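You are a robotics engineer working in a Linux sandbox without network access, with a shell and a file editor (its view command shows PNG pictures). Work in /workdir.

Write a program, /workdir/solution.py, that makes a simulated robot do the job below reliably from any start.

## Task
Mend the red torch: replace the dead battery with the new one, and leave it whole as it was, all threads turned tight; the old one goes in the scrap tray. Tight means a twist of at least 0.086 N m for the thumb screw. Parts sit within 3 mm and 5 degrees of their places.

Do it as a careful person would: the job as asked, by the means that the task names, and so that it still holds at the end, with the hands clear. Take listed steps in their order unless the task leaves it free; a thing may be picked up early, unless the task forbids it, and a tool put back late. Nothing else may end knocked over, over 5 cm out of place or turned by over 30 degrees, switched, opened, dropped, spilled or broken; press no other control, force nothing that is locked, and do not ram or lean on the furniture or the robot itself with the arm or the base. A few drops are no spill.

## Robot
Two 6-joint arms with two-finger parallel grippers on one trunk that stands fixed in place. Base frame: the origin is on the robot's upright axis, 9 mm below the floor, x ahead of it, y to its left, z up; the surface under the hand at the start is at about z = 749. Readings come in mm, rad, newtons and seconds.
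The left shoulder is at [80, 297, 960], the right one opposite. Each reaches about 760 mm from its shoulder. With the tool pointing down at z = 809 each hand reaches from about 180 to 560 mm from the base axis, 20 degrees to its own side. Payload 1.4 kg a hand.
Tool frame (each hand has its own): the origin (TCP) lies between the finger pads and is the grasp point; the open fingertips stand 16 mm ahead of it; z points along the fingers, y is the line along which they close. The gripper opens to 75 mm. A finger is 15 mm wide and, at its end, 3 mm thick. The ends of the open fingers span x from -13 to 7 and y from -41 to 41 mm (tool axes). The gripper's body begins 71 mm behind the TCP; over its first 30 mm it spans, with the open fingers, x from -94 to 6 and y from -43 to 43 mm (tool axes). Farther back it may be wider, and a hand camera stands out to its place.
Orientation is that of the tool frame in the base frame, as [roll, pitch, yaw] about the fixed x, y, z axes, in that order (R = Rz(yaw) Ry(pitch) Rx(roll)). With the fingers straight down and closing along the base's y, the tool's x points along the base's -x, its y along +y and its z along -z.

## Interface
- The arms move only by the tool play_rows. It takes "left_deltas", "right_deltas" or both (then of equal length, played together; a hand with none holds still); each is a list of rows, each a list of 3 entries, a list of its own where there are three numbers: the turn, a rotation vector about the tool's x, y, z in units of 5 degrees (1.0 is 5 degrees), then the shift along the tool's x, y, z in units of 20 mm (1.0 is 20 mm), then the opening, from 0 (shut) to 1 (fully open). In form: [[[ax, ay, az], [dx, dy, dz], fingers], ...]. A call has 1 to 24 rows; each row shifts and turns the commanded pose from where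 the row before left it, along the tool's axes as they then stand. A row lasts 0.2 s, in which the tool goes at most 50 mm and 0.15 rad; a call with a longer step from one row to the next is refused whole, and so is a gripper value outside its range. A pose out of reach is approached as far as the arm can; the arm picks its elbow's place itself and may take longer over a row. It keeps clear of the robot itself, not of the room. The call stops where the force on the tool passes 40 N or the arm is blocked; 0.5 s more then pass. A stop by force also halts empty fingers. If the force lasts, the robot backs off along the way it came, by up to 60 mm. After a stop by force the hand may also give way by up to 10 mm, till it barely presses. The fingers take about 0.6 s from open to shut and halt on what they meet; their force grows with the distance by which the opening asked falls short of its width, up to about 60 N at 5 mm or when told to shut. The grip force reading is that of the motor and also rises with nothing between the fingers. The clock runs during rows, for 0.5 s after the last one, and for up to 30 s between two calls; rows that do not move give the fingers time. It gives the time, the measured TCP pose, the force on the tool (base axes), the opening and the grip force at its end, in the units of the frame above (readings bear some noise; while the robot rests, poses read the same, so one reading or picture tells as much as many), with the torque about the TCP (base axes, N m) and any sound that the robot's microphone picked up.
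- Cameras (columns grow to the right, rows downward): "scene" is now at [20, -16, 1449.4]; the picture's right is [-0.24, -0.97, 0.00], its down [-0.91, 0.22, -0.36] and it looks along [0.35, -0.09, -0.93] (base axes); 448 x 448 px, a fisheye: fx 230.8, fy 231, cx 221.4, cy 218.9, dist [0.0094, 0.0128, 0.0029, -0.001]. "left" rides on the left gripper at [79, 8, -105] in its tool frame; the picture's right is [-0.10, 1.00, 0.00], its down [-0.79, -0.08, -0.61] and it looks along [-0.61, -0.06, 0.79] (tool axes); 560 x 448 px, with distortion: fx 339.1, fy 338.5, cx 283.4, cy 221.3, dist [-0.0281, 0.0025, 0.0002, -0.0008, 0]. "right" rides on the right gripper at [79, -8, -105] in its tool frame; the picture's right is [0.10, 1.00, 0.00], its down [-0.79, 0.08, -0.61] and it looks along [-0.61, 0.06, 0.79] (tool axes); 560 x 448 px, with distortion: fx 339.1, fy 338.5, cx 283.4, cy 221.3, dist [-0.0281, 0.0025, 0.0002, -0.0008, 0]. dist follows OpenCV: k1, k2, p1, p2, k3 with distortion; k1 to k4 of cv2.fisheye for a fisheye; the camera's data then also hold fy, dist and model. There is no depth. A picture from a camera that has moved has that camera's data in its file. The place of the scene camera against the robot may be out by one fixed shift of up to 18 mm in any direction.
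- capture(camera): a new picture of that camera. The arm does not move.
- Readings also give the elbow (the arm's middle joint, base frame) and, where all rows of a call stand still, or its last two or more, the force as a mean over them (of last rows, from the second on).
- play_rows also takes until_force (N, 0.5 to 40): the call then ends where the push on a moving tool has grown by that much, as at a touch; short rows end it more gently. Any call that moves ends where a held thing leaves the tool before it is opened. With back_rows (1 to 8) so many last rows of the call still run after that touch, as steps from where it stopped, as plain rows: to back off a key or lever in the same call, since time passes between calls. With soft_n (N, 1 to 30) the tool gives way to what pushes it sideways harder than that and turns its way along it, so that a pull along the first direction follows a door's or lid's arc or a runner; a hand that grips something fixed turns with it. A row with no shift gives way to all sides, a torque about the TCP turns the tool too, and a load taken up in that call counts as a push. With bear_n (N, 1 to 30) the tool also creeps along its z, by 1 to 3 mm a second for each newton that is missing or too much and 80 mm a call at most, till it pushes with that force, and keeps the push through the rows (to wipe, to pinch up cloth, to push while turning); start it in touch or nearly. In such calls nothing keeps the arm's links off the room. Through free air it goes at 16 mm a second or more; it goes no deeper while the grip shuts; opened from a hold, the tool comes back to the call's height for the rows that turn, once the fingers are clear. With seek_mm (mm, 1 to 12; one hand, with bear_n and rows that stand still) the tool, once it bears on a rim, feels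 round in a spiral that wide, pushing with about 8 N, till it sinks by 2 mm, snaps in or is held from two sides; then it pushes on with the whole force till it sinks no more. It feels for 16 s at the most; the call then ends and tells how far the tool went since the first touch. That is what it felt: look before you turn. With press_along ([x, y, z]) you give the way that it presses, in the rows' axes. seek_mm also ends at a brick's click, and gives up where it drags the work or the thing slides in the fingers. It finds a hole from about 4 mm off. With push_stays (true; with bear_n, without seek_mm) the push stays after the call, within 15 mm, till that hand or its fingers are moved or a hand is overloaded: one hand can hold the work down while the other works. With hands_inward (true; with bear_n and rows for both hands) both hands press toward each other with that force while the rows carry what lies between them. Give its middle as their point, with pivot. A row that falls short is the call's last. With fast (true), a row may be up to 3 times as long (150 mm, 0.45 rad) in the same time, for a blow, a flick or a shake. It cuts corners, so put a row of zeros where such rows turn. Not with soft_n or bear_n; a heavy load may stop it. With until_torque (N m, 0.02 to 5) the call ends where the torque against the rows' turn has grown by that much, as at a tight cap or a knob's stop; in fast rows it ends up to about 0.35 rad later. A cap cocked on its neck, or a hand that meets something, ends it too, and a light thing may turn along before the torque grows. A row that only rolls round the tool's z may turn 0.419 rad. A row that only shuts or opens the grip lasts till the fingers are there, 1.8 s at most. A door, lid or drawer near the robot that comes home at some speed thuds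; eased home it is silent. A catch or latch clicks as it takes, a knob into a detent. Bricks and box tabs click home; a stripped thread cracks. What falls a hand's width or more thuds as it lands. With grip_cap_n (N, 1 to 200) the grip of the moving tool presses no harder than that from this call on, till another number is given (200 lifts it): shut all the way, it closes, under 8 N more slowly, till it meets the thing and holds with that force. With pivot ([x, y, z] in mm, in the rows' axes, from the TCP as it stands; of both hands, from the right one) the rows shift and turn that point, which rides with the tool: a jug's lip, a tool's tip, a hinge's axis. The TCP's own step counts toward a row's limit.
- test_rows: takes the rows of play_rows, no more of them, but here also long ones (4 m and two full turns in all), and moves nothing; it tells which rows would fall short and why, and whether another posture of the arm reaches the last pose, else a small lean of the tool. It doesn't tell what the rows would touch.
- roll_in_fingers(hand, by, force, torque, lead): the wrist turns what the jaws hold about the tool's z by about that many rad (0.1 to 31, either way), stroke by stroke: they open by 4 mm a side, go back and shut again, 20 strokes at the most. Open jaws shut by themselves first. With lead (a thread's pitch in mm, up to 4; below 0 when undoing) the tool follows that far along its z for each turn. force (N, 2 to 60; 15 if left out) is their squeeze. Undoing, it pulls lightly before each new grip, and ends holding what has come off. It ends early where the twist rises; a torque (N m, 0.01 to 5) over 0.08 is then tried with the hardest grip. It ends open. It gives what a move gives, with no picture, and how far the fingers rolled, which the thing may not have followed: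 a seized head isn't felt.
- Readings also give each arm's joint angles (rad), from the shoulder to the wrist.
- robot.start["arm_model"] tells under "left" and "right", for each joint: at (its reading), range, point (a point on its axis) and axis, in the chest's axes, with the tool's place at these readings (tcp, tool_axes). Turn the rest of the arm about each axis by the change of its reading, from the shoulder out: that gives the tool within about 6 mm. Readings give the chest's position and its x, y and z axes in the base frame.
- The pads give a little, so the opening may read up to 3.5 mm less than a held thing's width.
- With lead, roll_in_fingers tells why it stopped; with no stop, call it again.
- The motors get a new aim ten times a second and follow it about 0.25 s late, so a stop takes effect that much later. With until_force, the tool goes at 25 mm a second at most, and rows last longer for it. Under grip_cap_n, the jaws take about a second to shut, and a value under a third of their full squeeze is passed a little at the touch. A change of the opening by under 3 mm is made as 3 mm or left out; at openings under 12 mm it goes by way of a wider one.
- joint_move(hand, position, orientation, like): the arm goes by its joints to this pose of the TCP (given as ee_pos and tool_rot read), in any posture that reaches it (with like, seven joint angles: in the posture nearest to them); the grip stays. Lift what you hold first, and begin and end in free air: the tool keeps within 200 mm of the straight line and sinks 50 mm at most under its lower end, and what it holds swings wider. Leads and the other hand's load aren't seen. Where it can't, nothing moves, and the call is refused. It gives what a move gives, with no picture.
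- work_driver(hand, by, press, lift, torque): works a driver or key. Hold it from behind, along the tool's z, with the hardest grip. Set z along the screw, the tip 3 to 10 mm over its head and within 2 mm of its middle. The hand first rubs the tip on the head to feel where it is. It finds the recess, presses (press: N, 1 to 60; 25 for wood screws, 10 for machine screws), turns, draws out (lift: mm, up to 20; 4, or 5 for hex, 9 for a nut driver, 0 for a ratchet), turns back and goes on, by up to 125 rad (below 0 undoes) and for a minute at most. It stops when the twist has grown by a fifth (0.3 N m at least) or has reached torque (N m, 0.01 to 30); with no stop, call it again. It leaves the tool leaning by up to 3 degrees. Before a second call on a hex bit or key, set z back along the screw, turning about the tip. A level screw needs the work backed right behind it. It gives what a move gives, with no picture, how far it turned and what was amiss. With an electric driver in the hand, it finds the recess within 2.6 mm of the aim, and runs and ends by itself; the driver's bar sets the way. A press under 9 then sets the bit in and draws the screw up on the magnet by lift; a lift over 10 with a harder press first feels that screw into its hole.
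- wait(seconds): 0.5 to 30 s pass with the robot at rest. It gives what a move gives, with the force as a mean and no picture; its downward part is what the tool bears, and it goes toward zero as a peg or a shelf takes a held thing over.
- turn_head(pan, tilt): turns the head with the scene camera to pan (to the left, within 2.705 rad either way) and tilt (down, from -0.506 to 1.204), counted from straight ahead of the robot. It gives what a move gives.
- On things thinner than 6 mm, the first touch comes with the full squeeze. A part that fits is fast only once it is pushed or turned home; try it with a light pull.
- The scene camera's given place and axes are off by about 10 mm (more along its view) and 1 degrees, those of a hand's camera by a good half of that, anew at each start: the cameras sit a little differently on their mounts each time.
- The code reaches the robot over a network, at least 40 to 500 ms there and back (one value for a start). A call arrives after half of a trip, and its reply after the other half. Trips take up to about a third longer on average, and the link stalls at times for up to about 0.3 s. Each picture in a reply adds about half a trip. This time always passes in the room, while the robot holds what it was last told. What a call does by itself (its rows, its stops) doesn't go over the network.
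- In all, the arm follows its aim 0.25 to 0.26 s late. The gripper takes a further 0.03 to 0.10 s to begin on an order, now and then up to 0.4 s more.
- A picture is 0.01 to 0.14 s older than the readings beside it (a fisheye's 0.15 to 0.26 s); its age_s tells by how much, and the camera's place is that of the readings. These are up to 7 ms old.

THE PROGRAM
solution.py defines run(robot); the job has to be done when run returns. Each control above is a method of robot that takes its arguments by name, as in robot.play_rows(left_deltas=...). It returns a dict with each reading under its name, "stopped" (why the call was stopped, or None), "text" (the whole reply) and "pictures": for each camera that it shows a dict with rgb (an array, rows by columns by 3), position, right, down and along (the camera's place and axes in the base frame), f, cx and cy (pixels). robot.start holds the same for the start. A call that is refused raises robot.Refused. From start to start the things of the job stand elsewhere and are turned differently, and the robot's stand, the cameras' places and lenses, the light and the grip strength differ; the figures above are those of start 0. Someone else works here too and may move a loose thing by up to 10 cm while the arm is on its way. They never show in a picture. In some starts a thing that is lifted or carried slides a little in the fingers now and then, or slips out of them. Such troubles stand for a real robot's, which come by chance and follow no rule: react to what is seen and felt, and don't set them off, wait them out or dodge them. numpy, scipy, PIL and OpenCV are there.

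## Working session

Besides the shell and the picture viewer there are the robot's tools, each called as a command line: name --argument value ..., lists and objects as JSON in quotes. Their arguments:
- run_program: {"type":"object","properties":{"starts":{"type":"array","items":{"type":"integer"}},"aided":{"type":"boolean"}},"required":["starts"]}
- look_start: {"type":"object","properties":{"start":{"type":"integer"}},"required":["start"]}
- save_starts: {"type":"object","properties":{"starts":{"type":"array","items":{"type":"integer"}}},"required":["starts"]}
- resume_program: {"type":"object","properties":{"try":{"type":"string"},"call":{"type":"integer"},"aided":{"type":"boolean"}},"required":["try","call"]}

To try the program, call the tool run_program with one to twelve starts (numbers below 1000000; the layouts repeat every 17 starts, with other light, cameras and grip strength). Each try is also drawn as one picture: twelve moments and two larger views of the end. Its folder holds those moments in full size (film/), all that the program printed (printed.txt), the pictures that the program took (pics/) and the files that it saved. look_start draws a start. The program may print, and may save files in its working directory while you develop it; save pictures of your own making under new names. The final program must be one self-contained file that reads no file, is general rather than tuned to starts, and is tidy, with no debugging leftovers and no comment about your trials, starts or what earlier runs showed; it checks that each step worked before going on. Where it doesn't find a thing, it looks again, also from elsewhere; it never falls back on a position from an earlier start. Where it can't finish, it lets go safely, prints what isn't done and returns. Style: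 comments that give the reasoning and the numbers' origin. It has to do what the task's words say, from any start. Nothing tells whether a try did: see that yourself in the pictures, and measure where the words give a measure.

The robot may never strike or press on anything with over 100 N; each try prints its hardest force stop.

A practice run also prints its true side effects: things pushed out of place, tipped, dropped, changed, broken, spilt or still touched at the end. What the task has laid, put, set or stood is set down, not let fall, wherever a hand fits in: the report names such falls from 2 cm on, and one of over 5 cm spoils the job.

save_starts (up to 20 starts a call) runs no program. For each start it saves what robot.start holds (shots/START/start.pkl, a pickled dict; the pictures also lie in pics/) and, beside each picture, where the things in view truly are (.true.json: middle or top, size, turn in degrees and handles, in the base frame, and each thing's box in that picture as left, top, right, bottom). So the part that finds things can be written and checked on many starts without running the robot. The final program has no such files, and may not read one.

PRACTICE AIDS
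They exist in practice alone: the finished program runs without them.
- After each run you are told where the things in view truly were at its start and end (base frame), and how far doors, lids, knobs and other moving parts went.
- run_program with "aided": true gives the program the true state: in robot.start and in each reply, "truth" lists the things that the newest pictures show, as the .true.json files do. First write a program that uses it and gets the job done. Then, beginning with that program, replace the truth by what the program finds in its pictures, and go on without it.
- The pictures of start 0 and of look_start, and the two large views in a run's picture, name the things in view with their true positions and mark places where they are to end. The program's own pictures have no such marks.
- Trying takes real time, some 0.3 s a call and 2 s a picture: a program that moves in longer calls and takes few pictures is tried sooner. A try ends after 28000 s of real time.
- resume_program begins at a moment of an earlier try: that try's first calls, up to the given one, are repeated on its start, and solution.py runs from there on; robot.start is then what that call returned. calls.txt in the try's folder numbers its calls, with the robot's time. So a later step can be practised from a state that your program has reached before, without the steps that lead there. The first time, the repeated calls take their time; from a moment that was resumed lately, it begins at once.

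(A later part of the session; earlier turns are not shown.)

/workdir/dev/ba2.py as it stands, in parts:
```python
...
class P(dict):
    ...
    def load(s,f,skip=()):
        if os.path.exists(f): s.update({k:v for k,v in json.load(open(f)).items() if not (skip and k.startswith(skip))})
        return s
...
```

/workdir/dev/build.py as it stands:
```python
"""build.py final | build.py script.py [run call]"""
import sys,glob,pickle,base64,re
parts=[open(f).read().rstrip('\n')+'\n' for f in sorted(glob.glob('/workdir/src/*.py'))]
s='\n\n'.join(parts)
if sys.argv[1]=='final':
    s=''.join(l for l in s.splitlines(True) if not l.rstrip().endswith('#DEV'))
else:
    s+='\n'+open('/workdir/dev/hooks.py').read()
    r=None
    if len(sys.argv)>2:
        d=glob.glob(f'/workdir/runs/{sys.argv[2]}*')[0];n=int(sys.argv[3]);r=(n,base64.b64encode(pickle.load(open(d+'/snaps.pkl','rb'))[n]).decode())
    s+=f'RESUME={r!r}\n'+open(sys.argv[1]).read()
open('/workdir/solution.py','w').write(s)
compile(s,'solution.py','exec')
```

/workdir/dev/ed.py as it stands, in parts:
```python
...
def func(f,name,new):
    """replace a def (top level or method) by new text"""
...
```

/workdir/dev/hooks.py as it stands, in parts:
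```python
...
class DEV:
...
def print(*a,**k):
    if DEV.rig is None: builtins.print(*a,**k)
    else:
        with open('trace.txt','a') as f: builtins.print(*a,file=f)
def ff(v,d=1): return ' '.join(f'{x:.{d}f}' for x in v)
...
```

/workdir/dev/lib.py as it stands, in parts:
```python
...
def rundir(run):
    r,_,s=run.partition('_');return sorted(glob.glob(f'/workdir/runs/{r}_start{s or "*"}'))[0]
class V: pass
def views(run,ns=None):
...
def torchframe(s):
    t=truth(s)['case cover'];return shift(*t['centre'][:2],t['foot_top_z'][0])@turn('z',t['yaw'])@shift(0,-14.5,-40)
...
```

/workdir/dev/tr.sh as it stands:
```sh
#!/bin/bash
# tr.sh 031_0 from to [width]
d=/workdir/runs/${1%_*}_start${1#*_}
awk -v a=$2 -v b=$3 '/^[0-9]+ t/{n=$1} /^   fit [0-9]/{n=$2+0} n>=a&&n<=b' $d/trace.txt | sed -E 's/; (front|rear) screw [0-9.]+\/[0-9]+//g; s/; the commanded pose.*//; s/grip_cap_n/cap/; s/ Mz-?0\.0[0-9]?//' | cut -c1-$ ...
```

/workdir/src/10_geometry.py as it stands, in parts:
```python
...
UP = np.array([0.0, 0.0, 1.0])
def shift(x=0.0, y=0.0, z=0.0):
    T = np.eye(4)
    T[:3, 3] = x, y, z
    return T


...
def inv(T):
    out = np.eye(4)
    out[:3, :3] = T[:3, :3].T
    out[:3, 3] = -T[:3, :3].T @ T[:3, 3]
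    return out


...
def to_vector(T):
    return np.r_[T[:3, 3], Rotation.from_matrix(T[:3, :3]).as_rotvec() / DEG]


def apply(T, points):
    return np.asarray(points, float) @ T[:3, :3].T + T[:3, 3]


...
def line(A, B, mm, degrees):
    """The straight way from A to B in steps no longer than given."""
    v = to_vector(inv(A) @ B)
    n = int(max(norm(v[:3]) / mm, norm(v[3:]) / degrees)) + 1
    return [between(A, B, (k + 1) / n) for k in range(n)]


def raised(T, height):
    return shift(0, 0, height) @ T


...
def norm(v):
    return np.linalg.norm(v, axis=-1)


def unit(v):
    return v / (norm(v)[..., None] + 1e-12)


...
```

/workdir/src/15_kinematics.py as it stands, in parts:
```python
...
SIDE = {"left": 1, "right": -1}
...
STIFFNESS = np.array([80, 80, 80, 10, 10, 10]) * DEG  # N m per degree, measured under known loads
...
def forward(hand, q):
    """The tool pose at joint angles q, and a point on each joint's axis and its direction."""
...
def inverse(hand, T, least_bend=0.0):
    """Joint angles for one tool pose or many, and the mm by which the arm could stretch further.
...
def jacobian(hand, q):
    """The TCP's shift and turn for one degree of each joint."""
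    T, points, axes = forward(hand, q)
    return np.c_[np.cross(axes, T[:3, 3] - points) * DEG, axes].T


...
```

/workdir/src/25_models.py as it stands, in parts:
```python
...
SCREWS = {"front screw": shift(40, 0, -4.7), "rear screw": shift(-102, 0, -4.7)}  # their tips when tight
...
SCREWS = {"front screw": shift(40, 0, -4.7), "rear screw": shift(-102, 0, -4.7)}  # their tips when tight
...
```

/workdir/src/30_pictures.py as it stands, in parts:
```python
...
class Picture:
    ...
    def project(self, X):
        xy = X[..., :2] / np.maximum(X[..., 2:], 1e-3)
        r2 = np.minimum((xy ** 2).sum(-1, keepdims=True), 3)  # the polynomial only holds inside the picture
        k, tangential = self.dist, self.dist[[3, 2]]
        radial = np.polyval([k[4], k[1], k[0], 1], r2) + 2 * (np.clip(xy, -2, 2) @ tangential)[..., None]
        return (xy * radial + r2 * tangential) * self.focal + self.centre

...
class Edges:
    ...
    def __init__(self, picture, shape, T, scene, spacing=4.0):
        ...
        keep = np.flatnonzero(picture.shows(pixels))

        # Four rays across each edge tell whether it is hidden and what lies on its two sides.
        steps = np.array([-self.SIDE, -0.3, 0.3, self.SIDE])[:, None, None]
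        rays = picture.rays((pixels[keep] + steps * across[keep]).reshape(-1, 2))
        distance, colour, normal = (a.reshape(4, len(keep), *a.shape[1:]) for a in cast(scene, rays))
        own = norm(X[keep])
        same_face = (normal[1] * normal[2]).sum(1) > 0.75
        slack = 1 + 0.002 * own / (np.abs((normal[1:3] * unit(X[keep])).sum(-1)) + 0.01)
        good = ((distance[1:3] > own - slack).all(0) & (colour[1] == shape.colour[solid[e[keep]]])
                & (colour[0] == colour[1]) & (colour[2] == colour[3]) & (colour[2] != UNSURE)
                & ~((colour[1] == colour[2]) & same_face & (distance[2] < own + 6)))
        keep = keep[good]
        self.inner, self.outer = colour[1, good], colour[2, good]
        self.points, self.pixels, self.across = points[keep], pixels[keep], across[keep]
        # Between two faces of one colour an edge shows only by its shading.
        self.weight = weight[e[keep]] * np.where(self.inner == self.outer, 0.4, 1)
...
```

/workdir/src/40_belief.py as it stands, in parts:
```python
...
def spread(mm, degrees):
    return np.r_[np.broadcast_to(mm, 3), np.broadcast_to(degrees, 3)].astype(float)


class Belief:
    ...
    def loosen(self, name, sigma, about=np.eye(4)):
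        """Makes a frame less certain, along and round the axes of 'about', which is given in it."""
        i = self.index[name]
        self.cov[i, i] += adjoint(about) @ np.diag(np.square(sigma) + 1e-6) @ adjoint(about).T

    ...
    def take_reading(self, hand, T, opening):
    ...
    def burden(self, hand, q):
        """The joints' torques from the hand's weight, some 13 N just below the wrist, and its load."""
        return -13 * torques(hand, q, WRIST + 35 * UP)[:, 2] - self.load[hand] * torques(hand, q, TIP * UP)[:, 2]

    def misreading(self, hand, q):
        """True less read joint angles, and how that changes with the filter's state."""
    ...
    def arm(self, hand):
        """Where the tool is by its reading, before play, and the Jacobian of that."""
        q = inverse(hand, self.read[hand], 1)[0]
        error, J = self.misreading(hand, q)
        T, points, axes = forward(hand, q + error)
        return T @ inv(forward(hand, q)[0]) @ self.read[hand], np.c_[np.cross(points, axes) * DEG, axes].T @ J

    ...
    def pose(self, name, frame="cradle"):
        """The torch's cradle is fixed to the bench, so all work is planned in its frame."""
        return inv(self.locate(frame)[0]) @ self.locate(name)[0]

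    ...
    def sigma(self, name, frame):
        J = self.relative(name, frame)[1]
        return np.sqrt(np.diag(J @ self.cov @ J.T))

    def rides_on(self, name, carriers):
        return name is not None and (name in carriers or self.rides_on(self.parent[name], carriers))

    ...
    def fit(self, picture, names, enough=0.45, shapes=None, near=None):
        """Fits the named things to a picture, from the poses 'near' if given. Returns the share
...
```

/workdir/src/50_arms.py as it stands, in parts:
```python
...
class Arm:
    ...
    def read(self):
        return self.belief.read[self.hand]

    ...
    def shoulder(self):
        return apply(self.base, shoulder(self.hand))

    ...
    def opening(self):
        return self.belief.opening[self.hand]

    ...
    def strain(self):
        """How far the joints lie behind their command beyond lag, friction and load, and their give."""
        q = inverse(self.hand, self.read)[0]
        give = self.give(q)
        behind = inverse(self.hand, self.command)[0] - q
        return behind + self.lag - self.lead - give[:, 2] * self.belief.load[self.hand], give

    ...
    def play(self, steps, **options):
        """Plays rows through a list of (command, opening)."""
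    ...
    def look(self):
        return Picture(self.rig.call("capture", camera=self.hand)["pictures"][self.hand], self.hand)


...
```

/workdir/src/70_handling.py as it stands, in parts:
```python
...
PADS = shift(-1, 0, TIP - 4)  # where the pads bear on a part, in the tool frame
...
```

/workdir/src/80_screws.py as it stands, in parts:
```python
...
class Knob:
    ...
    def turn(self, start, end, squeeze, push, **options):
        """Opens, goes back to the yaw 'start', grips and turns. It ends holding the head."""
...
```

View /workdir/dev/m.png

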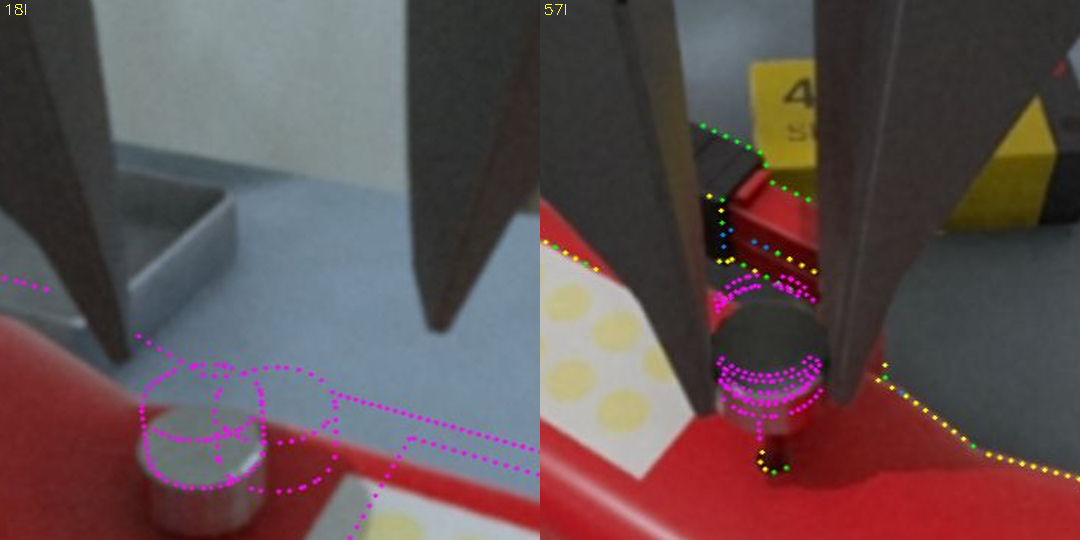

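```bash
cd /workdir/dev && cat > t.py <<'E'
from lib import *
DEV.verbose=False
for r,ns in (('047_2',[12,14,16,18]),('047_10',None)):
  for v in views(r,ns):
    b=v.b;h=v.h
    if 'body' not in b.shape: continue
    q,st=inverse(h,b.read[h],1)
    if ns is None and (st>25 or v.i>120): continue
    err=b.misreading(h,q)[0];T0=b.pose(h);raw=np.linalg.solve(jacobian(h,q),b.value[h+' trim'])
    b.loosen(h,spread(10,1.5))
    s=b.fit(v.pic,['cradle','block','body','cover'])
    qt=inverse(h,b.pose(h,None),0)[0]
    print(r,v.i,h[0],f'{s:.2f} st{st:.0f} q',ff(q,0),'| model',ff(err),'| true',ff(qt-q),'| rawtrim',ff(raw[1:4]),'| miss',ff(to_vector(inv(T0)@b.pose(h))))
  print(ff(b.value['left offsets']),'|',ff(b.value['left trim']),'|',ff(b.value['left sag'],2))
E
python3 t.py; ./tr.sh 047_2 1 17 130 | grep -v Traceback | head -24
```

```text
047_2 12 l 0.82 st105 q 40 16 88 65 92 -40 | model -3.5 4.6 -5.1 6.8 -2.2 -2.7 | true -3.3 4.8 -4.1 7.0 -1.1 -2.8 | rawtrim 4.1 -6.1 1.9 | miss 5.8 -1.5 3.9 0.2 1.8 0.3
047_2 14 l 0.93 st106 q 39 18 88 66 92 38 | model -3.4 4.7 -4.5 7.3 -2.0 -2.4 | true -2.3 4.7 -4.3 7.2 -0.6 -1.3 | rawtrim 4.1 -5.7 1.5 | miss 2.2 -2.5 1.4 -1.1 -0.8 0.1
047_2 16 l 0.76 st43 q 30 45 61 61 91 0 | model -1.5 6.5 -8.7 10.4 -1.6 -0.4 | true -1.0 5.0 -6.3 9.1 -1.4 -0.3 | rawtrim 6.2 -11.5 5.2 | miss 2.7 -3.7 -1.7 -0.1 -0.4 0.5
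047_2 18 l 0.84 st27 q 28 54 51 59 69 -70 | model -1.3 6.2 -8.8 11.2 -1.4 -0.0 | true 0.3 2.0 -1.1 7.1 -0.1 0.9 | rawtrim 6.6 -12.5 6.5 | miss -6.6 -12.0 1.8 -0.4 1.1 0.7
0.0 0.3 0.2 5.7 -1.2 1.3 | 22.4 4.1 1.0 0.0 0.0 0.0 | 0.00 0.09 0.27 0.69 0.97 0.00
047_10 9 r 0.90 st24 q 31 54 49 80 90 -1 | model 0.8 -2.9 5.5 -4.9 0.6 0.6 | true 0.9 -3.3 6.2 -5.5 0.9 0.8 | rawtrim -3.1 5.1 -2.1 | miss 0.6 0.7 0.4 0.3 -0.2 0.1
047_10 83 r 0.97 st11 q 41 66 37 46 89 -0 | model 0.9 -3.2 6.6 -4.8 0.9 0.5 | true 0.9 -2.9 5.6 -4.3 1.4 0.4 | rawtrim -3.7 6.8 -3.1 | miss -2.5 -1.7 -1.2 0.4 -0.2 -0.1
047_10 86 r 1.00 st8 q 41 69 35 47 89 -0 | model 0.9 -3.3 6.4 -4.8 1.1 0.4 | true 1.1 -2.9 5.6 -4.4 1.3 0.3 | rawtrim -3.6 6.9 -3.3 | miss -0.9 2.0 -0.2 0.1 -0.0 -0.3
047_10 92 r 0.97 st7 q 41 70 33 48 89 -1 | model 0.9 -3.2 6.3 -4.8 1.0 0.4 | true 0.7 -2.5 5.0 -4.0 1.2 0.3 | rawtrim -3.6 6.7 -3.2 | miss 0.3 -2.3 1.1 0.2 0.2 0.1
047_10 98 r 0.96 st7 q 41 70 33 48 89 -0 | model 0.8 -3.0 5.9 -4.6 1.1 0.4 | true 0.7 -2.4 4.8 -4.0 1.1 0.3 | rawtrim -3.3 6.4 -3.1 | miss -0.0 -1.2 0.8 0.1 0.2 0.0
047_10 103 r 0.97 st8 q 41 70 34 47 89 -1 | model 0.8 -2.8 5.6 -4.5 1.1 0.4 | true 0.8 -2.3 4.7 -3.8 1.3 0.4 | rawtrim -3.1 6.1 -3.0 | miss 0.0 0.1 -0.1 0.1 0.2 0.1
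047_10 110 r 0.92 st5 q 41 70 30 52 89 -0 | model 0.8 -3.4 6.8 -5.1 1.1 0.4 | true 0.8 -1.3 2.9 -2.8 1.1 0.3 | rawtrim -3.7 7.3 -3.6 | miss -1.1 -0.8 1.8 0.1 0.4 0.0
-0.0 0.6 -0.0 -3.0 -0.6 2.1 | -5.5 4.9 7.9 0.0 0.0 0.0 | 0.00 0.05 0.06 0.49 1.17 0.00
   fit 1l 0.87 z2.2 cradle 0.81/90 [-32.9 18.3 -15.4 5.5 0.2 1.6]; block 0.92/33; body 0.97/31; cover 0.87/45; clip 1.00/3
   fit 2r 0.91 z1.0 cradle 0.92/101 [-0.1 -0.1 -0.3 -0.2 0.1 0.1]; block 0.94/40; body 1.00/22; cover 0.97/41; clip 0.00/0
3 t6 L8  tip[-299.5 102.5 225.8] r[50.7 15.2 0.1] push[0.2 0.1 -0.7] o74.9 g0 
4 t8 R7  tip[-97.3 -161.1 201.9] r[47.9 3.6 3.1] push[0.1 0.0 0.4] o74.9 g0 
   fit 5r 0.89 z1.5 cradle 0.93/141 [-2.3 0.5 -0.3 -0.0 0.1 0.1]; block 0.93/89; body 0.56/39; cover 0.94/90; clip 0.93/22
6 t12 R13  tip[-51.8 -133.1 178.4] r[127.0 8.1 -5.7] push[-0.0 -0.1 0.6] o74.9 g0 
   fit 7r 0.83 z1.8 cradle 0.92/150 [2.9 -0.0 0.1 -0.1 -0.4 -0.1]; block 0.93/68; body 0.32/41; cover 0.90/112; clip 0.93/18
8 t15 R7  tip[-22.8 -27.8 117.2] r[84.3 20.1 -0.2] push[-0.1 0.1 -0.4] o74.9 g0 
   fit 9r 0.88 z2.5 cradle 0.91/242 [1.8 -2.2 -0.8 0.0 -0.2 -0.3]; block 0.98/112; body 0.59/76; cover 0.96/165; clip 0.91/49
10 t19 R16  tip[75.7 -323.8 224.0] r[57.8 15.0 0.1] push[-0.0 -0.1 0.4] o74.9 g0 
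11 t22 L13  tip[-126.4 -48.6 205.9] r[-37.1 3.9 3.2] push[0.1 0.2 -0.5] o74.9 g0 
   fit 12l 0.91 z4.4 cradle 0.92/146 [10.7 -5.2 7.2 -0.2 -1.5 0.1]; block 0.00/0; body 0.88/34; cover 0.92/166; clip 1.00/53
13 t26 L13  tip[-136.4 -91.9 191.5] r[42.0 0.5 -0.1] push[-0.2 -0.2 0.1] o74.9 g0 
   fit 14l 0.93 z2.8 cradle 0.91/159 [0.6 -1.1 -0.5 -0.7 -0.3 0.1]; block 0.98/107; body 0.88/42; cover 0.92/66; clip 1.00/40
15 t29 L9  tip[-30.5 -0.7 122.0] r[12.9 5.0 -0.3] push[-0.0 0.1 -0.0] o74.9 g0 
   fit 16l 0.76 z4.4 cradle 0.60/106 [1.0 4.0 -1.8 -0.1 0.2 0.4]; block 0.00/0; body 0.92/36; cover 0.75/282; clip 0.97/81
== SNAP 16 surveyed (24 s)
   > front screw left 24 -57.0 79.0
17 t33 L11  tip[39.5 -0.1 95.5] r[-56.6 23.7 -0.4] push[0.1 -0.0 0.3] o40.1 g0 
```

```bash
cd /workdir/dev && cat > t.py <<'E'
from lib import *
DEV.verbose=False
D=[]
for r in ('047_2','031_2'):
  for v in views(r):
    b=v.b;h=v.h
    if 'body' not in b.shape or h!='left' or v.i>200: continue
    q,st=inverse(h,b.read[h],1)
    b.loosen(h,spread(10,1.5) if r[1]=='4' else spread(2,.5))
    s=b.fit(v.pic,[n for n in ('cradle','block','body','cover') if n in b.shape and b.parent[n] not in SIDE])
    if s>.7: D.append((r,v.i,st,q,b.pose(h,None),b.read[h],b.burden(h,q)))
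off,sag=b.value['left offsets'],b.value['left sag'];print(ff(off),'|',ff(b.value['left trim']),'|',ff(sag,2))
for r,i,st,q,T,Rd,bu in D[:4]+sorted(D[4:],key=lambda d:d[2])[:26]:
    F=forward('left',q+off+sag*bu)[0];tr=T[:3,3]-F[:3,3]
    print(r,i,f'st{st:.0f} q',ff(q,0),'| trim',ff(tr,0),'| rot',ff(to_vector(T@inv(F))[3:]),'| tcp err',ff(T[:3,3]-Rd[:3,3],0),'| dq',ff(inverse('left',T)[0]-q-off-sag*bu))
E
python3 t.py
```

```text
0.6 0.8 -0.5 6.8 -1.1 1.6 | 31.6 10.2 -4.7 0.0 0.0 0.0 | 0.00 0.07 0.15 0.61 2.00 -0.00
047_2 1 st136 q -36 4 99 77 91 -37 | trim 32 9 0 | rot 0.9 -1.5 -0.1 | tcp err 13 -13 2 | dq 2.1 5.3 -6.6 -0.4 -0.3 1.9
047_2 12 st105 q 40 16 88 65 92 -40 | trim 30 9 -3 | rot -0.0 -0.4 -0.4 | tcp err 2 22 -10 | dq -3.9 3.7 -4.1 0.0 -0.0 -4.4
047_2 14 st106 q 39 18 88 66 92 38 | trim 26 5 -3 | rot 0.2 -0.6 -0.0 | tcp err -2 17 -7 | dq -2.9 3.6 -4.3 0.3 0.5 -2.9
047_2 16 st43 q 30 45 61 61 91 0 | trim 19 5 -2 | rot -0.3 -0.3 -0.3 | tcp err -13 12 -10 | dq -1.7 3.8 -6.4 2.1 -0.3 -1.9
031_2 152 st7 q 30 63 33 71 90 -13 | trim 9 8 -5 | rot -0.4 0.6 0.0 | tcp err -24 16 -16 | dq -1.5 3.7 -6.1 2.8 -0.7 -1.4
031_2 24 st8 q 27 62 34 75 67 -85 | trim 7 7 -1 | rot -0.4 0.2 -0.3 | tcp err -26 15 -14 | dq -1.2 3.2 -6.1 3.6 -0.5 -1.6
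031_2 59 st9 q 26 65 35 70 67 -86 | trim 11 8 -0 | rot -0.6 -0.1 0.2 | tcp err -23 15 -14 | dq -1.5 4.1 -7.9 4.0 -0.5 -1.4
031_2 31 st9 q 26 65 35 69 66 -86 | trim 7 4 1 | rot -0.7 0.0 -0.0 | tcp err -27 12 -13 | dq -1.0 2.7 -5.4 2.9 -0.7 -1.1
031_2 143 st9 q 30 61 35 73 88 -13 | trim 10 8 -3 | rot -1.0 0.9 -0.5 | tcp err -22 15 -12 | dq -1.8 4.0 -7.2 3.6 -1.5 -2.2
031_2 37 st10 q 26 65 36 69 67 -86 | trim 12 7 -1 | rot -0.7 -0.1 0.2 | tcp err -22 14 -14 | dq -1.4 4.7 -9.1 4.6 -0.6 -1.3
031_2 145 st10 q 30 63 37 69 89 -12 | trim 11 8 -2 | rot -0.8 1.1 -0.6 | tcp err -22 16 -11 | dq -1.8 5.8 -10.8 5.7 -1.4 -2.3
031_2 40 st10 q 26 65 37 68 66 -86 | trim 12 6 -0 | rot -0.7 -0.1 0.0 | tcp err -22 14 -14 | dq -1.4 4.5 -8.8 4.5 -0.6 -1.5
031_2 163 st18 q 30 58 44 63 89 -12 | trim 15 9 -2 | rot -0.6 0.4 -0.5 | tcp err -18 17 -14 | dq -1.9 4.3 -7.8 3.6 -1.0 -2.3
031_2 169 st19 q 30 59 45 60 89 -12 | trim 15 7 -3 | rot -0.5 0.1 -0.4 | tcp err -19 15 -14 | dq -1.7 4.1 -7.3 3.1 -0.8 -2.0
031_2 165 st24 q 30 59 49 57 89 -12 | trim 17 9 -2 | rot -0.6 0.4 -0.3 | tcp err -17 17 -14 | dq -2.0 4.5 -8.3 3.9 -1.0 -2.2
047_2 18 st27 q 28 54 51 59 69 -70 | trim 6 3 -1 | rot 0.4 -0.9 -0.1 | tcp err -27 11 -16 | dq -0.4 0.7 -1.2 0.1 0.7 -0.7
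031_2 16 st42 q 30 45 60 61 92 1 | trim 22 5 -2 | rot -0.5 -0.1 -0.3 | tcp err -10 13 -11 | dq -1.9 4.7 -8.0 2.9 -0.6 -2.2
031_2 180 st69 q 31 41 74 57 91 -12 | trim 31 13 -4 | rot -0.3 0.0 0.2 | tcp err -1 21 -9 | dq -3.5 5.3 -8.4 3.0 -0.3 -3.2
031_2 193 st73 q 30 43 76 54 91 -13 | trim 30 13 -5 | rot -0.3 -0.0 0.3 | tcp err -2 21 -9 | dq -3.4 5.0 -8.0 2.8 -0.2 -3.1
031_2 182 st76 q 30 44 77 52 91 -13 | trim 30 12 -3 | rot -0.3 0.1 0.1 | tcp err -2 20 -8 | dq -3.3 5.1 -8.4 3.3 -0.3 -3.2
031_2 12 st104 q 40 16 88 65 92 -40 | trim 30 8 -3 | rot -0.5 -0.0 -0.2 | tcp err 2 21 -10 | dq -4.1 3.8 -4.5 0.3 -0.6 -4.2
031_2 14 st105 q 39 18 88 66 92 38 | trim 27 6 -3 | rot -0.3 -0.2 0.1 | tcp err -0 18 -7 | dq -3.4 3.7 -4.5 0.3 -0.1 -3.4
031_2 1 st136 q -36 4 99 77 91 -37 | trim 29 7 -2 | rot 0.9 -1.7 0.4 | tcp err 10 -15 -0 | dq 1.8 4.5 -5.2 -1.3 -0.5 2.1
031_2 108 st146 q 34 22 102 48 91 -107 | trim 31 14 -6 | rot -1.0 0.5 0.8 | tcp err 1 25 -17 | dq -4.9 4.3 -5.0 0.7 -1.1 -4.1
031_2 131 st160 q 34 24 106 42 89 -108 | trim 30 13 -7 | rot -0.8 0.6 0.2 | tcp err 0 24 -17 | dq -4.6 4.4 -5.3 1.1 -0.9 -4.5
031_2 115 st161 q 34 24 107 41 90 -108 | trim 30 13 -7 | rot -0.8 0.6 0.3 | tcp err -1 24 -18 | dq -4.6 4.3 -5.0 0.9 -0.9 -4.3
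031_2 112 st161 q 34 25 107 41 90 -108 | trim 29 12 -6 | rot -0.6 0.4 0.3 | tcp err -1 24 -17 | dq -4.4 4.2 -5.0 0.9 -0.7 -4.2
031_2 118 st161 q 34 24 107 41 89 -108 | trim 30 13 -7 | rot -0.8 0.6 0.2 | tcp err -0 25 -18 | dq -4.7 4.4 -5.1 0.9 -1.0 -4.5
031_2 195 st213 q 25 21 122 29 90 -48 | trim 31 11 -5 | rot -0.3 0.2 0.2 | tcp err -1 18 -9 | dq -4.2 4.9 -6.2 1.4 -0.4 -4.0
031_2 161 st230 q 50 14 126 29 90 -22 | trim 31 12 -6 | rot -0.3 0.8 0.2 | tcp err 5 32 -8 | dq -6.5 3.3 -2.9 0.1 -1.0 -6.3
```

```bash
cd /workdir && cat > dev/x.py <<'E'
def main(rig,b,L,R):
    DEV.verbose=False;DEV.draw=False
    for q in ((28,54,51,59,69,-70),(30,45,61,61,91,0)):
        T=forward('left',q)[0];d=unit(np.r_[(T[:3,3]-shoulder('left'))[:2],0]);st=inverse('left',T)[1]
        for s in (90,70,55,45,38,32,27,22,17,12,8,4,12,22,27,32,45):
            L.play([(shift(*d*(st-s))@raised(T,12),40)]*2);L.look()
E
python3 dev/build.py dev/x.py 047_start2 16
```

```text
(no output)
```

resume_program --try "runs/047_start2" --call 16 --aided true

```text
start 2: the program ran to its end; ended at 79 s after 68 calls; force stops 0; side effects: none; picture: runs/048_start2/film.png
truly, at the start (base frame, mm): new battery middle [685.0, -13.0, 759.0], turned -2.0 degrees; case cover middle [500.0, 73.0, 804.0], turned -41.0 degrees; grip clip middle [504.0, 133.0, 787.0], turned -41.0 degrees; thumb screw middle [414.0, 130.0, 803.0], turned -41.0 degrees; thumb screw middle [520.0, 36.0, 803.0], turned -41.0 degrees; scrap tray top [555.0, -161.0, 748.0], turned -41.0 degrees; brown mailer right lid wing middle [191.0, 439.0, 746.0], turned to 0.0 degrees (shut 90.0, open 0.0); brown mailer tuck flap middle [171.0, 561.0, 746.0], turned to -0.0 degrees (shut 90.0, open 0.0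); brown mailer lid middle [119.0, 502.0, 746.0], turned to -0.0 degrees (shut 90.0, open 0.0); leaflet middle [285.0, 714.0, 877.0], turned -41.0 degrees; brown mailer right inner wall middle [149.0, 257.0, 746.0], turned to -0.0 degrees (shut 90.0, open 0.0); brown mailer left lid wing middle [48.0, 565.0, 746.0], turned to 0.0 degrees (shut 90.0, open 0.0); torch body middle [500.0, 73.0, 781.0], turned -41.0 degrees; brown mailer left back ear middle [-12.0, 508.0, 746.0], turned to 0.0 degrees (shut 90.0, open 0.0); scrap tray middle [555.0, -161.0, 757.0], turned -41.0 degrees; brown mailer front wall middle [-44.0, 317.0, 746.0], turned to 0.0 degrees (shut 90.0, open 0.0)
truly, at the end (base frame, mm): new battery middle [685.0, -13.0, 759.0], turned -2.0 degrees; case cover middle [500.0, 73.0, 804.0], turned -41.0 degrees; grip clip middle [504.0, 133.0, 787.0], turned -41.0 degrees; thumb screw middle [414.0, 130.0, 803.0], turned -41.0 degrees; thumb screw middle [520.0, 36.0, 803.0], turned -41.0 degrees; scrap tray top [555.0, -161.0, 748.0], turned -41.0 degrees; torch body middle [500.0, 73.0, 781.0], turned -41.0 degrees; scrap tray middle [555.0, -161.0, 757.0], turned -41.0 degrees; leaflet middle [707.0, 242.0, 877.0], turned -51.0 degrees
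truly, parts that move: brown mailer right lid wing turns from 90 (shut) to 0 (open) degrees: 0 at the start, 0 to 0 on the way, 0 at the end; brown mailer tuck flap turns from 90 (shut) to 0 (open) degrees: -0 at the start, -0 to -0 on the way, -0 at the end; brown mailer lid turns from 90 (shut) to 0 (open) degrees: -0 at the start, -0 to -0 on the way, -0 at the end; brown mailer right inner wall turns from 90 (shut) to 0 (open) degrees: -0 at the start, -0 to -0 on the way, -0 at the end; brown mailer left lid wing turns from 90 (shut) to 0 (open) degrees: 0 at the start, 0 to 0 on the way, 0 at the end; brown mailer left back ear turns from 90 (shut) to 0 (open) degrees: 0 at the start, 0 to 0 on the way, 0 at the end; brown mailer front wall turns from 90 (shut) to 0 (open) degrees: 0 at the start, 0 to 0 on the way, 0 at the end
```

```bash
cd /workdir/dev && cat > t.py <<'E'
from lib import *
DEV.verbose=False
D=[];off=np.array([.6,.8,-.5,6.8,-1.1,1.6]);sag=np.array([0,.07,.15,.61,2,0])
for v in views('048_2'):
    b=v.b;h=v.h
    q,st=inverse(h,b.read[h],1)
    b.loosen(h,spread(8,.7))
    s=b.fit(v.pic,['cradle','block','body','cover']);T=b.pose(h,None);bu=b.burden(h,q)
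    F=forward('left',q+off+sag*bu)[0];tr=T[:3,3]-F[:3,3];D.append((q,T,bu,s))
    print(v.i,f'{s:.2f} st{st:.0f} q',ff(q[1:4],0),'| trim',ff(tr,0),'| dq',ff(inverse('left',T)[0]-q-off-sag*bu))
pickle.dump(D,open('/tmp/D.pkl','wb'))
E
python3 t.py
```

```text
18 0.88 st82 q 36 79 48 | trim 21 7 -2 | dq -2.2 3.7 -5.7 2.5 -0.7 -2.3
20 0.93 st65 q 40 72 51 | trim 18 5 -3 | dq -1.6 2.6 -3.8 0.7 -0.0 -1.0
22 0.91 st50 q 45 64 54 | trim 14 5 -3 | dq -1.3 2.0 -2.8 0.2 0.0 -0.7
24 0.85 st41 q 47 60 56 | trim 12 5 -1 | dq -1.1 1.6 -2.6 0.7 0.1 -1.0
26 0.84 st34 q 50 56 58 | trim 10 5 -1 | dq -1.0 1.2 -2.0 0.5 0.3 -0.8
28 0.86 st28 q 52 52 60 | trim 8 4 -0 | dq -0.7 1.2 -2.1 0.8 0.4 -1.0
30 0.86 st24 q 54 49 61 | trim 7 4 0 | dq -0.6 1.1 -2.1 0.9 0.5 -1.0
32 0.86 st19 q 56 45 63 | trim 5 4 0 | dq -0.5 1.1 -2.2 1.2 0.5 -1.1
34 0.85 st14 q 58 40 65 | trim 3 3 1 | dq -0.3 0.6 -1.3 0.9 0.5 -1.0
36 0.86 st8 q 61 34 68 | trim 1 2 1 | dq -0.1 0.1 -0.3 0.6 0.4 -1.1
38 0.87 st5 q 63 31 70 | trim -1 2 0 | dq -0.0 -1.2 2.1 -0.8 0.3 -0.9
40 0.83 st2 q 67 23 74 | trim -5 2 0 | dq 0.2 -3.8 7.3 -3.2 0.3 -0.9
42 0.83 st9 q 61 35 68 | trim 0 2 -0 | dq -0.1 0.1 -0.3 0.5 0.4 -1.1
44 0.82 st18 q 56 44 64 | trim 4 2 -0 | dq -0.3 1.5 -2.7 1.7 0.3 -1.3
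46 0.81 st23 q 55 48 62 | trim 5 2 -0 | dq -0.4 1.5 -2.8 1.6 0.2 -1.4
48 0.81 st28 q 52 52 60 | trim 7 2 -1 | dq -0.5 1.8 -3.2 1.6 0.2 -1.2
50 0.81 st40 q 48 59 57 | trim 10 4 -2 | dq -0.8 1.6 -2.5 0.6 0.2 -0.9
52 0.81 st82 q 33 79 55 | trim 23 7 -4 | dq -2.3 3.6 -5.1 1.1 0.1 -1.8
54 0.92 st65 q 37 72 58 | trim 21 8 -3 | dq -2.1 3.2 -4.9 1.1 0.0 -1.8
56 0.93 st50 q 41 65 61 | trim 18 8 -2 | dq -1.9 2.5 -3.9 0.7 -0.1 -1.7
58 0.95 st42 q 44 60 63 | trim 15 8 -2 | dq -1.8 2.1 -3.3 0.5 -0.2 -1.6
60 0.93 st35 q 46 56 65 | trim 13 7 -2 | dq -1.6 1.7 -2.8 0.4 -0.2 -1.4
62 0.91 st30 q 48 53 66 | trim 12 6 -2 | dq -1.5 1.8 -2.7 0.4 -0.3 -1.4
64 0.89 st25 q 50 49 67 | trim 10 6 -2 | dq -1.3 1.4 -2.2 0.3 -0.3 -1.3
66 0.89 st20 q 52 46 69 | trim 9 6 -1 | dq -1.2 1.2 -1.9 0.3 -0.3 -1.2
68 0.90 st15 q 54 42 71 | trim 7 5 -1 | dq -1.0 0.7 -1.0 -0.1 -0.4 -1.1
70 0.89 st11 q 56 38 73 | trim 5 5 -1 | dq -0.9 0.3 -0.2 -0.3 -0.6 -1.0
72 0.87 st8 q 58 34 74 | trim 3 4 -1 | dq -0.7 -0.6 1.5 -1.2 -0.6 -1.0
74 0.88 st3 q 62 27 78 | trim -1 4 -1 | dq -0.5 -3.2 6.4 -3.5 -0.6 -0.8
76 0.75 st11 q 57 37 73 | trim 4 4 -2 | dq -0.7 0.3 -0.2 -0.2 -0.5 -1.1
78 0.74 st19 q 53 45 69 | trim 7 4 -2 | dq -0.8 1.5 -2.4 0.7 -0.4 -1.1
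80 0.72 st25 q 51 49 68 | trim 9 4 -2 | dq -1.1 1.8 -3.0 0.9 -0.4 -1.3
82 0.72 st28 q 49 52 66 | trim 10 4 -2 | dq -1.1 2.0 -3.3 1.1 -0.3 -1.2
84 0.70 st41 q 45 60 63 | trim 14 6 -2 | dq -1.5 2.5 -4.0 1.1 -0.3 -1.5
```

```bash
cd /workdir/dev && cat > gather.py <<'E'
from lib import *
from multiprocessing import Pool
DEV.verbose=False
def one(a):
    r,n=a;v=views(r,[n])[0];b=v.b;h=v.h
    if 'body' not in b.shape or b.load[h]>.5: return
    q,st=inverse(h,b.read[h],1);b.loosen(h,spread(8,.7) if r[:3] in('048',) or r=='047_2' else spread(2,.5))
    s=b.fit(v.pic,[n for n in ('cradle','block','body','cover') if n in b.shape and b.parent[n] not in SIDE])
    if s>.7 and b.sigma('cradle',h)[:3].max()<1.2: return (r,v.i,h,st,q,b.pose(h+' camera'),b.value[h+' camera'],b.burden(h,q))
if __name__=='__main__':
    jobs=[(r,v.i) for r in sys.argv[1:] for v in views(r)]
    with Pool(os.cpu_count()) as p: D=[d for d in p.map(one,jobs) if d]
    old=pickle.load(open('/workdir/dev/G.pkl','rb')) if os.path.exists('/workdir/dev/G.pkl') else []
    pickle.dump([d for d in old if d[0] not in sys.argv]+D,open('/workdir/dev/G.pkl','wb'));print(len(D))
E
nproc; OMP_NUM_THREADS=1 python3 gather.py 047_2 031_2 048_2 047_10 047_0; cat > t.py <<'E'
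from lib import *
from scipy.optimize import least_squares
G=pickle.load(open('G.pkl','rb'))
s,h=2,'left'
D=[d for d in G if d[0].endswith(f'_{s}') and d[2]==h];C=torchframe(s);M=D[-1][6]
def res(x,D):
    out=[]
    for r,i,_,st,q,cam,_,bu in D:
        T=C@turn('z',x[14])@cam@inv(M);F=forward(h,q+x[:6]+np.r_[0,x[6:10],0]*bu)[0]
        out.append(np.r_[T[:3,3]-F[:3,3]-x[10:13],3*to_vector(T@inv(F))[3:]])
    return np.array(out)
far=[d for d in D if d[3]>95]
x=least_squares(lambda x:np.r_[res(x,far).ravel(),res(x,D)[:,3:].ravel()*.5,(x[6:10]-[.05,.2,.65,1])/[.08,.1,.2,.6],x[:3]/.7,x[13:]*2],np.zeros(15)).x;print(ff(x,2))
for d,e in sorted(zip(D,res(x,D)),key=lambda a:-a[0][3])[::2]: print(d[0],d[1],f'st{d[3]:.0f}',ff(d[4],0),'|',ff(e[:3]+x[10:13],0))
E
python3 t.py
```

```text
2
145
-0.19 0.82 -0.41 6.99 -1.55 1.28 0.02 0.10 0.58 2.24 29.91 3.40 -4.11 0.00 -0.10
031_2 178 st303 9 -0 145 24 85 -64 | 31 3 -5
031_2 161 st230 50 14 126 29 90 -22 | 30 3 -3
031_2 195 st213 25 21 122 29 90 -48 | 30 4 -3
031_2 112 st161 34 25 107 41 90 -108 | 29 3 -5
031_2 131 st160 34 24 106 42 89 -108 | 30 4 -4
047_2 14 st106 39 18 88 66 92 38 | 29 1 -4
047_2 12 st105 40 16 88 65 92 -40 | 29 2 -4
048_2 18 st82 28 36 79 48 69 -70 | 28 2 -4
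031_2 182 st76 30 44 77 52 91 -13 | 28 3 -3
031_2 180 st69 31 41 74 57 91 -12 | 29 4 -4
048_2 54 st65 30 37 72 58 91 -0 | 28 3 -4
048_2 22 st50 28 45 64 54 69 -70 | 21 0 -5
031_2 16 st42 30 45 60 61 92 1 | 23 2 -3
048_2 24 st41 28 47 60 56 69 -70 | 18 0 -3
031_2 205 st39 31 55 58 59 91 -12 | 20 1 -3
048_2 26 st34 28 50 56 58 69 -70 | 16 0 -3
048_2 62 st30 30 48 53 66 91 -0 | 19 1 -4
048_2 82 st28 30 49 52 66 91 0 | 17 -1 -3
048_2 80 st25 30 51 49 68 91 0 | 16 -1 -4
031_2 165 st24 30 59 49 57 89 -12 | 15 -1 -3
048_2 46 st23 28 55 48 62 69 -70 | 11 -3 -2
031_2 169 st19 30 59 45 60 89 -12 | 13 -2 -3
048_2 32 st19 28 56 45 63 69 -70 | 11 -2 -2
048_2 44 st18 28 56 44 64 69 -70 | 10 -3 -3
048_2 34 st14 28 58 40 65 69 -70 | 9 -2 -2
048_2 76 st11 30 57 37 73 91 -0 | 10 -2 -4
031_2 145 st10 30 63 37 69 89 -12 | 10 -1 -2
048_2 42 st9 28 61 35 68 69 -70 | 6 -4 -2
031_2 31 st9 26 65 35 69 66 -86 | 5 -4 -1
048_2 36 st8 28 61 34 68 69 -70 | 6 -3 -1
048_2 38 st5 28 63 31 70 69 -70 | 4 -4 -2
048_2 40 st2 28 67 23 74 69 -70 | 1 -4 -2
```

```bash
cd /workdir && python3 - <<'E'
from dev.ed import *
func('40','misreading','''
    def misreading(self, hand, q):
        """True less read joint angles, and how that changes with the filter's state."""
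        trim = np.linalg.solve(jacobian(hand, q), np.diag([1.0, 1, 1, 0, 0, 0]))
        error, J = trim @ self.value[hand + " trim"], np.zeros((6, len(self.cov)))
        # Toward full stretch the trim fades, as it moves no joint by more than 10 degrees.
        k = np.abs(error).argmax()
        if abs(error[k]) > 10:
            fade = 10 / abs(error[k])
            error, trim = fade * error, fade * (trim - np.outer(error / error[k], trim[k]))
        J[:, self.index[hand + " trim"]] = trim
        for term, slope in ((" offsets", np.eye(6)), (" sag", np.diag(self.burden(hand, q)))):
            error += slope @ self.value[hand + term]
            J[:, self.index[hand + term]] = slope
        return error, J
''')
func('55','see','''
def see(arm):
    """Takes a picture and fits the torch and what is fixed to the bench to it."""
    belief, picture = arm.belief, arm.look()
    names = ["cradle", "block"] + [name for name in ("body", "cover", "clip", *SCREWS) if belief.rides_on(name, ["body"])]
    if belief.fit(picture, names) < 0.45:
        # In a posture unlike those seen so far the arm may be further off than the filter expects.
        before = belief.cov.copy()
        belief.loosen(arm.hand, spread(6, 1))
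        if belief.fit(picture, names, 0.55) < 0.55:
            belief.cov = before
    return picture
''')
func('50','twist','''
    @property
    def twist(self):
        """The torque in N m that the tool exerts about its fingers' line."""
        return abs(self.strain()[0][5]) * STIFFNESS[5]
''')
E
cd dev; cat > replay.py <<'E'
from lib import *
DEV.verbose=False
VS=[v for r in sys.argv[1:] for v in views(r)];b=VS[0].b
for v in VS[:60]:
    for h in SIDE: b.take_reading(h,v.b.read[h],v.b.opening[h])
    a=V();a.belief=b;a.hand=v.h;a.look=lambda:v.pic;T=b.pose(v.h);see(a)
    print(f'{v.i}{v.h[0]} st{inverse(v.h,b.read[v.h])[1]:.0f}:{norm((T-b.pose(v.h))[:3,3]):.1f}',end=' ')
print();print(ff(b.value['left trim'][:3]),ff(b.value['right trim'][:3]),ff(to_vector(inv(torchframe(int(sys.argv[1].split('_')[1])))@b.value['cradle'])))
E
python3 replay.py 047_2 048_2; python3 replay.py 047_10
```

```text
1l st136:39.9 2r st107:1.2 5r st58:1.6 7r st64:1.3 9r st25:2.6 12l st105:8.2 14l st106:1.2 16l st43:4.8 18l st27:2.5 18l st82:1.7 20l st65:1.0 22l st50:0.7 24l st41:0.3 26l st34:0.3 28l st28:0.5 30l st24:0.3 32l st19:0.2 34l st14:0.1 36l st8:0.4 38l st5:0.3 40l st2:0.3 42l st9:0.7 44l st18:0.6 46l st23:0.7 48l st28:0.5 50l st40:0.9 52l st82:1.3 54l st65:0.9 56l st50:0.8 58l st42:0.6 60l st35:0.3 62l st30:0.3 64l st25:0.3 66l st20:0.4 68l st16:0.2 70l st11:0.2 72l st8:0.4 74l st3:0.6 76l st11:0.7 78l st19:0.8 80l st25:0.1 82l st28:0.1 84l st41:0.2 
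33.4 6.1 -1.7 1.0 4.7 -1.1 0.9 -1.7 -0.6 -0.1 0.0 -0.8
1l st133:9.2 2r st152:1.0 5r st86:2.8 7r st84:2.5 9r st24:0.4 12l st67:3.6 14l st88:0.4 16l st26:1.9 19r st63:2.1 22r st72:1.0 26r st69:1.3 30r st74:0.8 36r st74:1.7 41r st74:1.5 46r st73:1.0 51r st71:1.1 56r st71:0.4 63r st72:0.4 71r st67:2.1 74r st72:1.3 80r st65:1.1 83r st11:3.1 86r st8:1.5 92r st7:2.1 98r st7:0.9 103r st8:0.4 110r st5:1.4 113l st39:0.8 119l st44:0.7 125l st43:0.7 129l st44:0.4 133l st42:1.0 138l st46:0.4 143l st42:0.8 148l st43:1.0 153l st44:1.2 158l st44:0.7 166l st37:0.7 169l st63:2.6 174l st71:0.8 178l st68:0.8 185l st63:0.7 
-6.0 5.4 9.2 -8.4 4.8 2.0 -1.7 2.1 3.4 -0.1 -0.1 -0.1
```

```bash
cd /workdir/dev && for s in 0 10 8; do grep -E 'fit [0-9]+[lr] [0-9.]+( NO)? z[0-9.]+ (front|rear)' ../runs/047_start$s/trace.txt | awk '{printf "%s:%s/%s ",$2,$3,$4}'; echo; done; cat > t.py <<'E'
from lib import *
L=[]
for r,ns in (('047_0',[60,63,66,116,119,124]),('047_10',[80,83,86,166,169,174]),('047_8',[52,57])):
    for v in views(r):
        if v.i not in ns and v.i-1 not in ns and v.i+1 not in ns: continue
        im=cv2.imread(f'{rundir(r)}/fit_{v.i:04d}.jpg');c=v.pic.project(apply(inv(v.b.value[v.h+' camera']),[0,0,22]));c=(2*(v.pic.size-c)).astype(int)
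        im=cv2.resize(im[c[1]-70:c[1]+110,c[0]-60:c[0]+60],None,fx=1.6,fy=1.6);cv2.putText(im,f'{r[4:]}:{v.i}',(3,14),0,.5,(0,255,255),1);L.append(im)
L=L[:14]
while len(L)%7: L.append(L[0]*0)
cv2.imwrite('m.png',np.vstack([np.hstack(L[i:i+7]) for i in range(0,len(L),7)]))
E
python3 t.py
```

```text
18l:0.53/z0.4 22l:0.67/z0.2 26l:0.61/z0.5 31l:0.60/z0.2 35l:0.67/z0.6 41l:0.62/z0.5 46l:0.62/z0.4 50l:0.63/z0.4 55l:0.73/z0.3 60l:0.65/z0.7 63l:0.73/z1.1 65l:0.83/z0.5 77l:0.66/z0.3 80l:0.67/z0.4 84l:0.70/z0.3 88l:0.75/z0.3 94l:0.70/z0.4 98l:0.80/z0.2 102l:0.72/z0.2 106l:0.70/z0.3 111l:0.71/z0.3 116l:0.84/z1.6 119l:0.93/z1.1 121l:0.98/z0.5 125l:0.97/z0.3 
19r:0.97/z0.7 22r:0.87/z0.6 26r:0.91/z0.3 30r:0.89/z0.3 36r:0.89/z0.2 41r:0.92/z0.4 46r:0.88/z0.3 51r:0.94/z0.1 56r:0.91/z0.2 63r:0.93/z0.2 71r:0.70/z0.7 74r:0.92/z0.4 80r:0.68/z0.8 83r:0.82/z1.8 86r:0.88/z0.9 92r:0.87/z0.3 98r:0.85/z0.3 103r:0.86/z0.2 113l:0.79/z0.2 119l:0.87/z0.1 125l:0.86/z0.3 129l:0.82/z0.3 133l:0.83/z0.3 138l:0.91/z0.2 143l:0.82/z0.2 148l:0.86/z0.2 153l:0.91/z0.3 158l:0.84/z0.2 166l:0.57/z0.7 169l:0.82/z0.7 174l:0.83/z0.8 178l:0.82/z0.3 
18l:0.53/z0.2 21l:0.59/z0.2 25l:0.55/z0.2 30l:0.61/z0.2 34l:0.57/z0.2 39l:0.59/z0.4 43l:0.60/z0.1 48l:0.67/z0.2 52l:0.67/z0.4 57l:0.27/NO 57l:0.43/NO 57l:0.55/NO 
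```

View /workdir/dev/m.png

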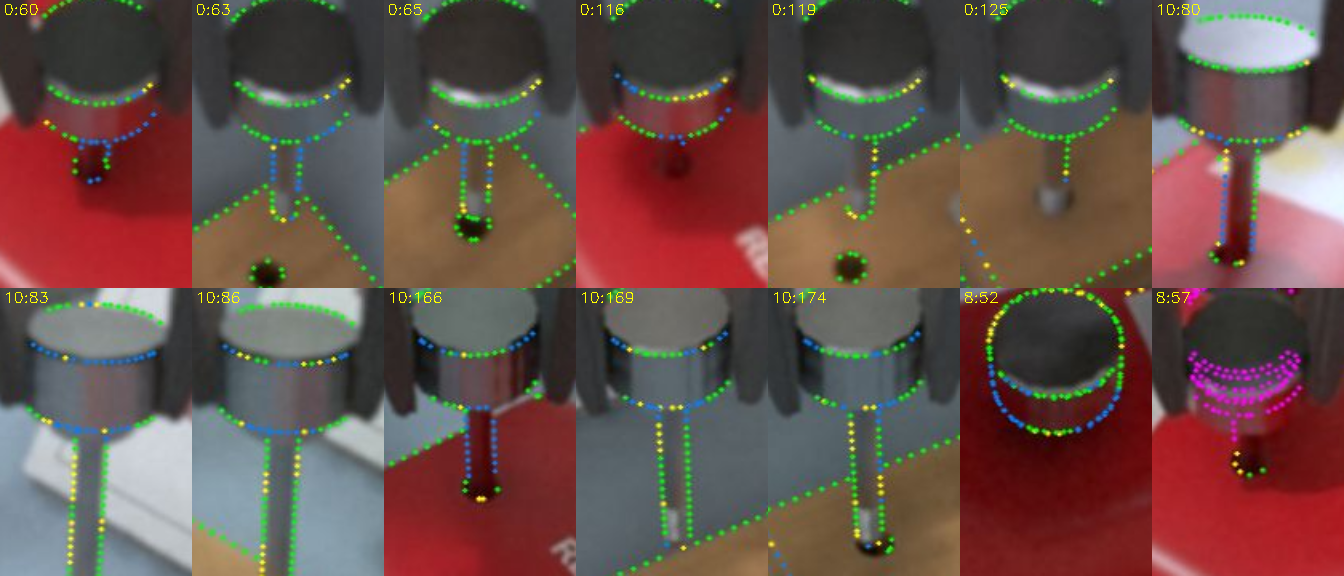

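```bash
cd /workdir && sed -i 's/slack = 1 + 0.002 \* own/slack = 1 + 0.004 * own/' src/30_pictures.py && cd dev && cat > t.py <<'E'
from lib import *
n='front screw'
for dx,dz in ((0,0),(1,0),(2,0),(3,0),(2,1.5),(4,0)):
    v=views('047_8',[57])[0];b=v.b;DEV.verbose=False;b.fit(v.pic,['cradle','block','body','cover'])
    b.value[n]=shift(dx,0,dz)@b.value[n];DEV.verbose=True;b.fit(v.pic,[n],.3);print(dx,dz,ff(apply(b.value[n],41*UP)),ff(apply(b.value[n],0*UP)))
for sl in (1,2,4):
    v=views('047_8',[57])[0];b=v.b;DEV.verbose=False;b.fit(v.pic,['cradle','block','body','cover']);DEV.verbose=True
    b.loosen(n,sl*spread([1,0,1],[0,1.5,0]),inv(b.value[n])@PADS);b.fit(v.pic,[n],.3);print(sl,ff(apply(b.value[n],41*UP)),ff(apply(b.value[n],0*UP)))
E
python3 t.py
```

```text
   fit 0l 0.22 NO z1.7 front screw 0.22/51 [-0.3 1.5 0.7 -0.0 -0.0 -0.0]
0 0 -2.3 -0.0 13.7 -1.9 -0.0 54.7
   fit 0l 0.33 z1.9 front screw 0.33/52 [-0.2 1.6 0.8 0.0 -0.0 -0.0]
1 0 -2.9 0.0 12.9 -2.5 -0.0 53.9
   fit 0l 0.42 z1.3 front screw 0.42/51 [-0.1 1.0 0.5 -0.1 -0.0 0.0]
2 0 -1.3 -0.0 13.2 -0.9 -0.0 54.2
   fit 0l 0.57 z1.3 front screw 0.57/52 [-0.2 1.2 0.4 -0.0 -0.0 -0.0]
3 0 -0.5 0.0 13.3 -0.1 0.0 54.3
   fit 0l 0.59 z1.3 front screw 0.59/52 [-0.2 1.2 0.5 0.0 0.0 0.0]
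2 1.5 -1.5 -0.0 14.7 -1.1 -0.0 55.7
   fit 0l 0.58 z2.0 front screw 0.58/50 [-0.3 1.8 0.7 -0.0 0.0 -0.0]
4 0 -0.1 0.0 13.0 0.3 0.0 54.0
   fit 0l 0.25 NO z2.2 front screw 0.25/51 [-0.5 2.9 1.3 0.1 0.0 -0.0]
1 -2.3 -0.0 13.7 -1.9 -0.0 54.7
   fit 0l 0.31 z1.5 front screw 0.31/50 [-0.5 3.2 1.2 0.3 0.0 -0.0]
2 -5.3 0.0 12.5 -5.2 0.0 53.5
   fit 0l 0.57 z1.4 front screw 0.57/41 [-1.0 7.1 -0.8 2.6 0.4 0.0]
4 -7.5 -0.0 14.6 -9.0 -0.0 55.5
```

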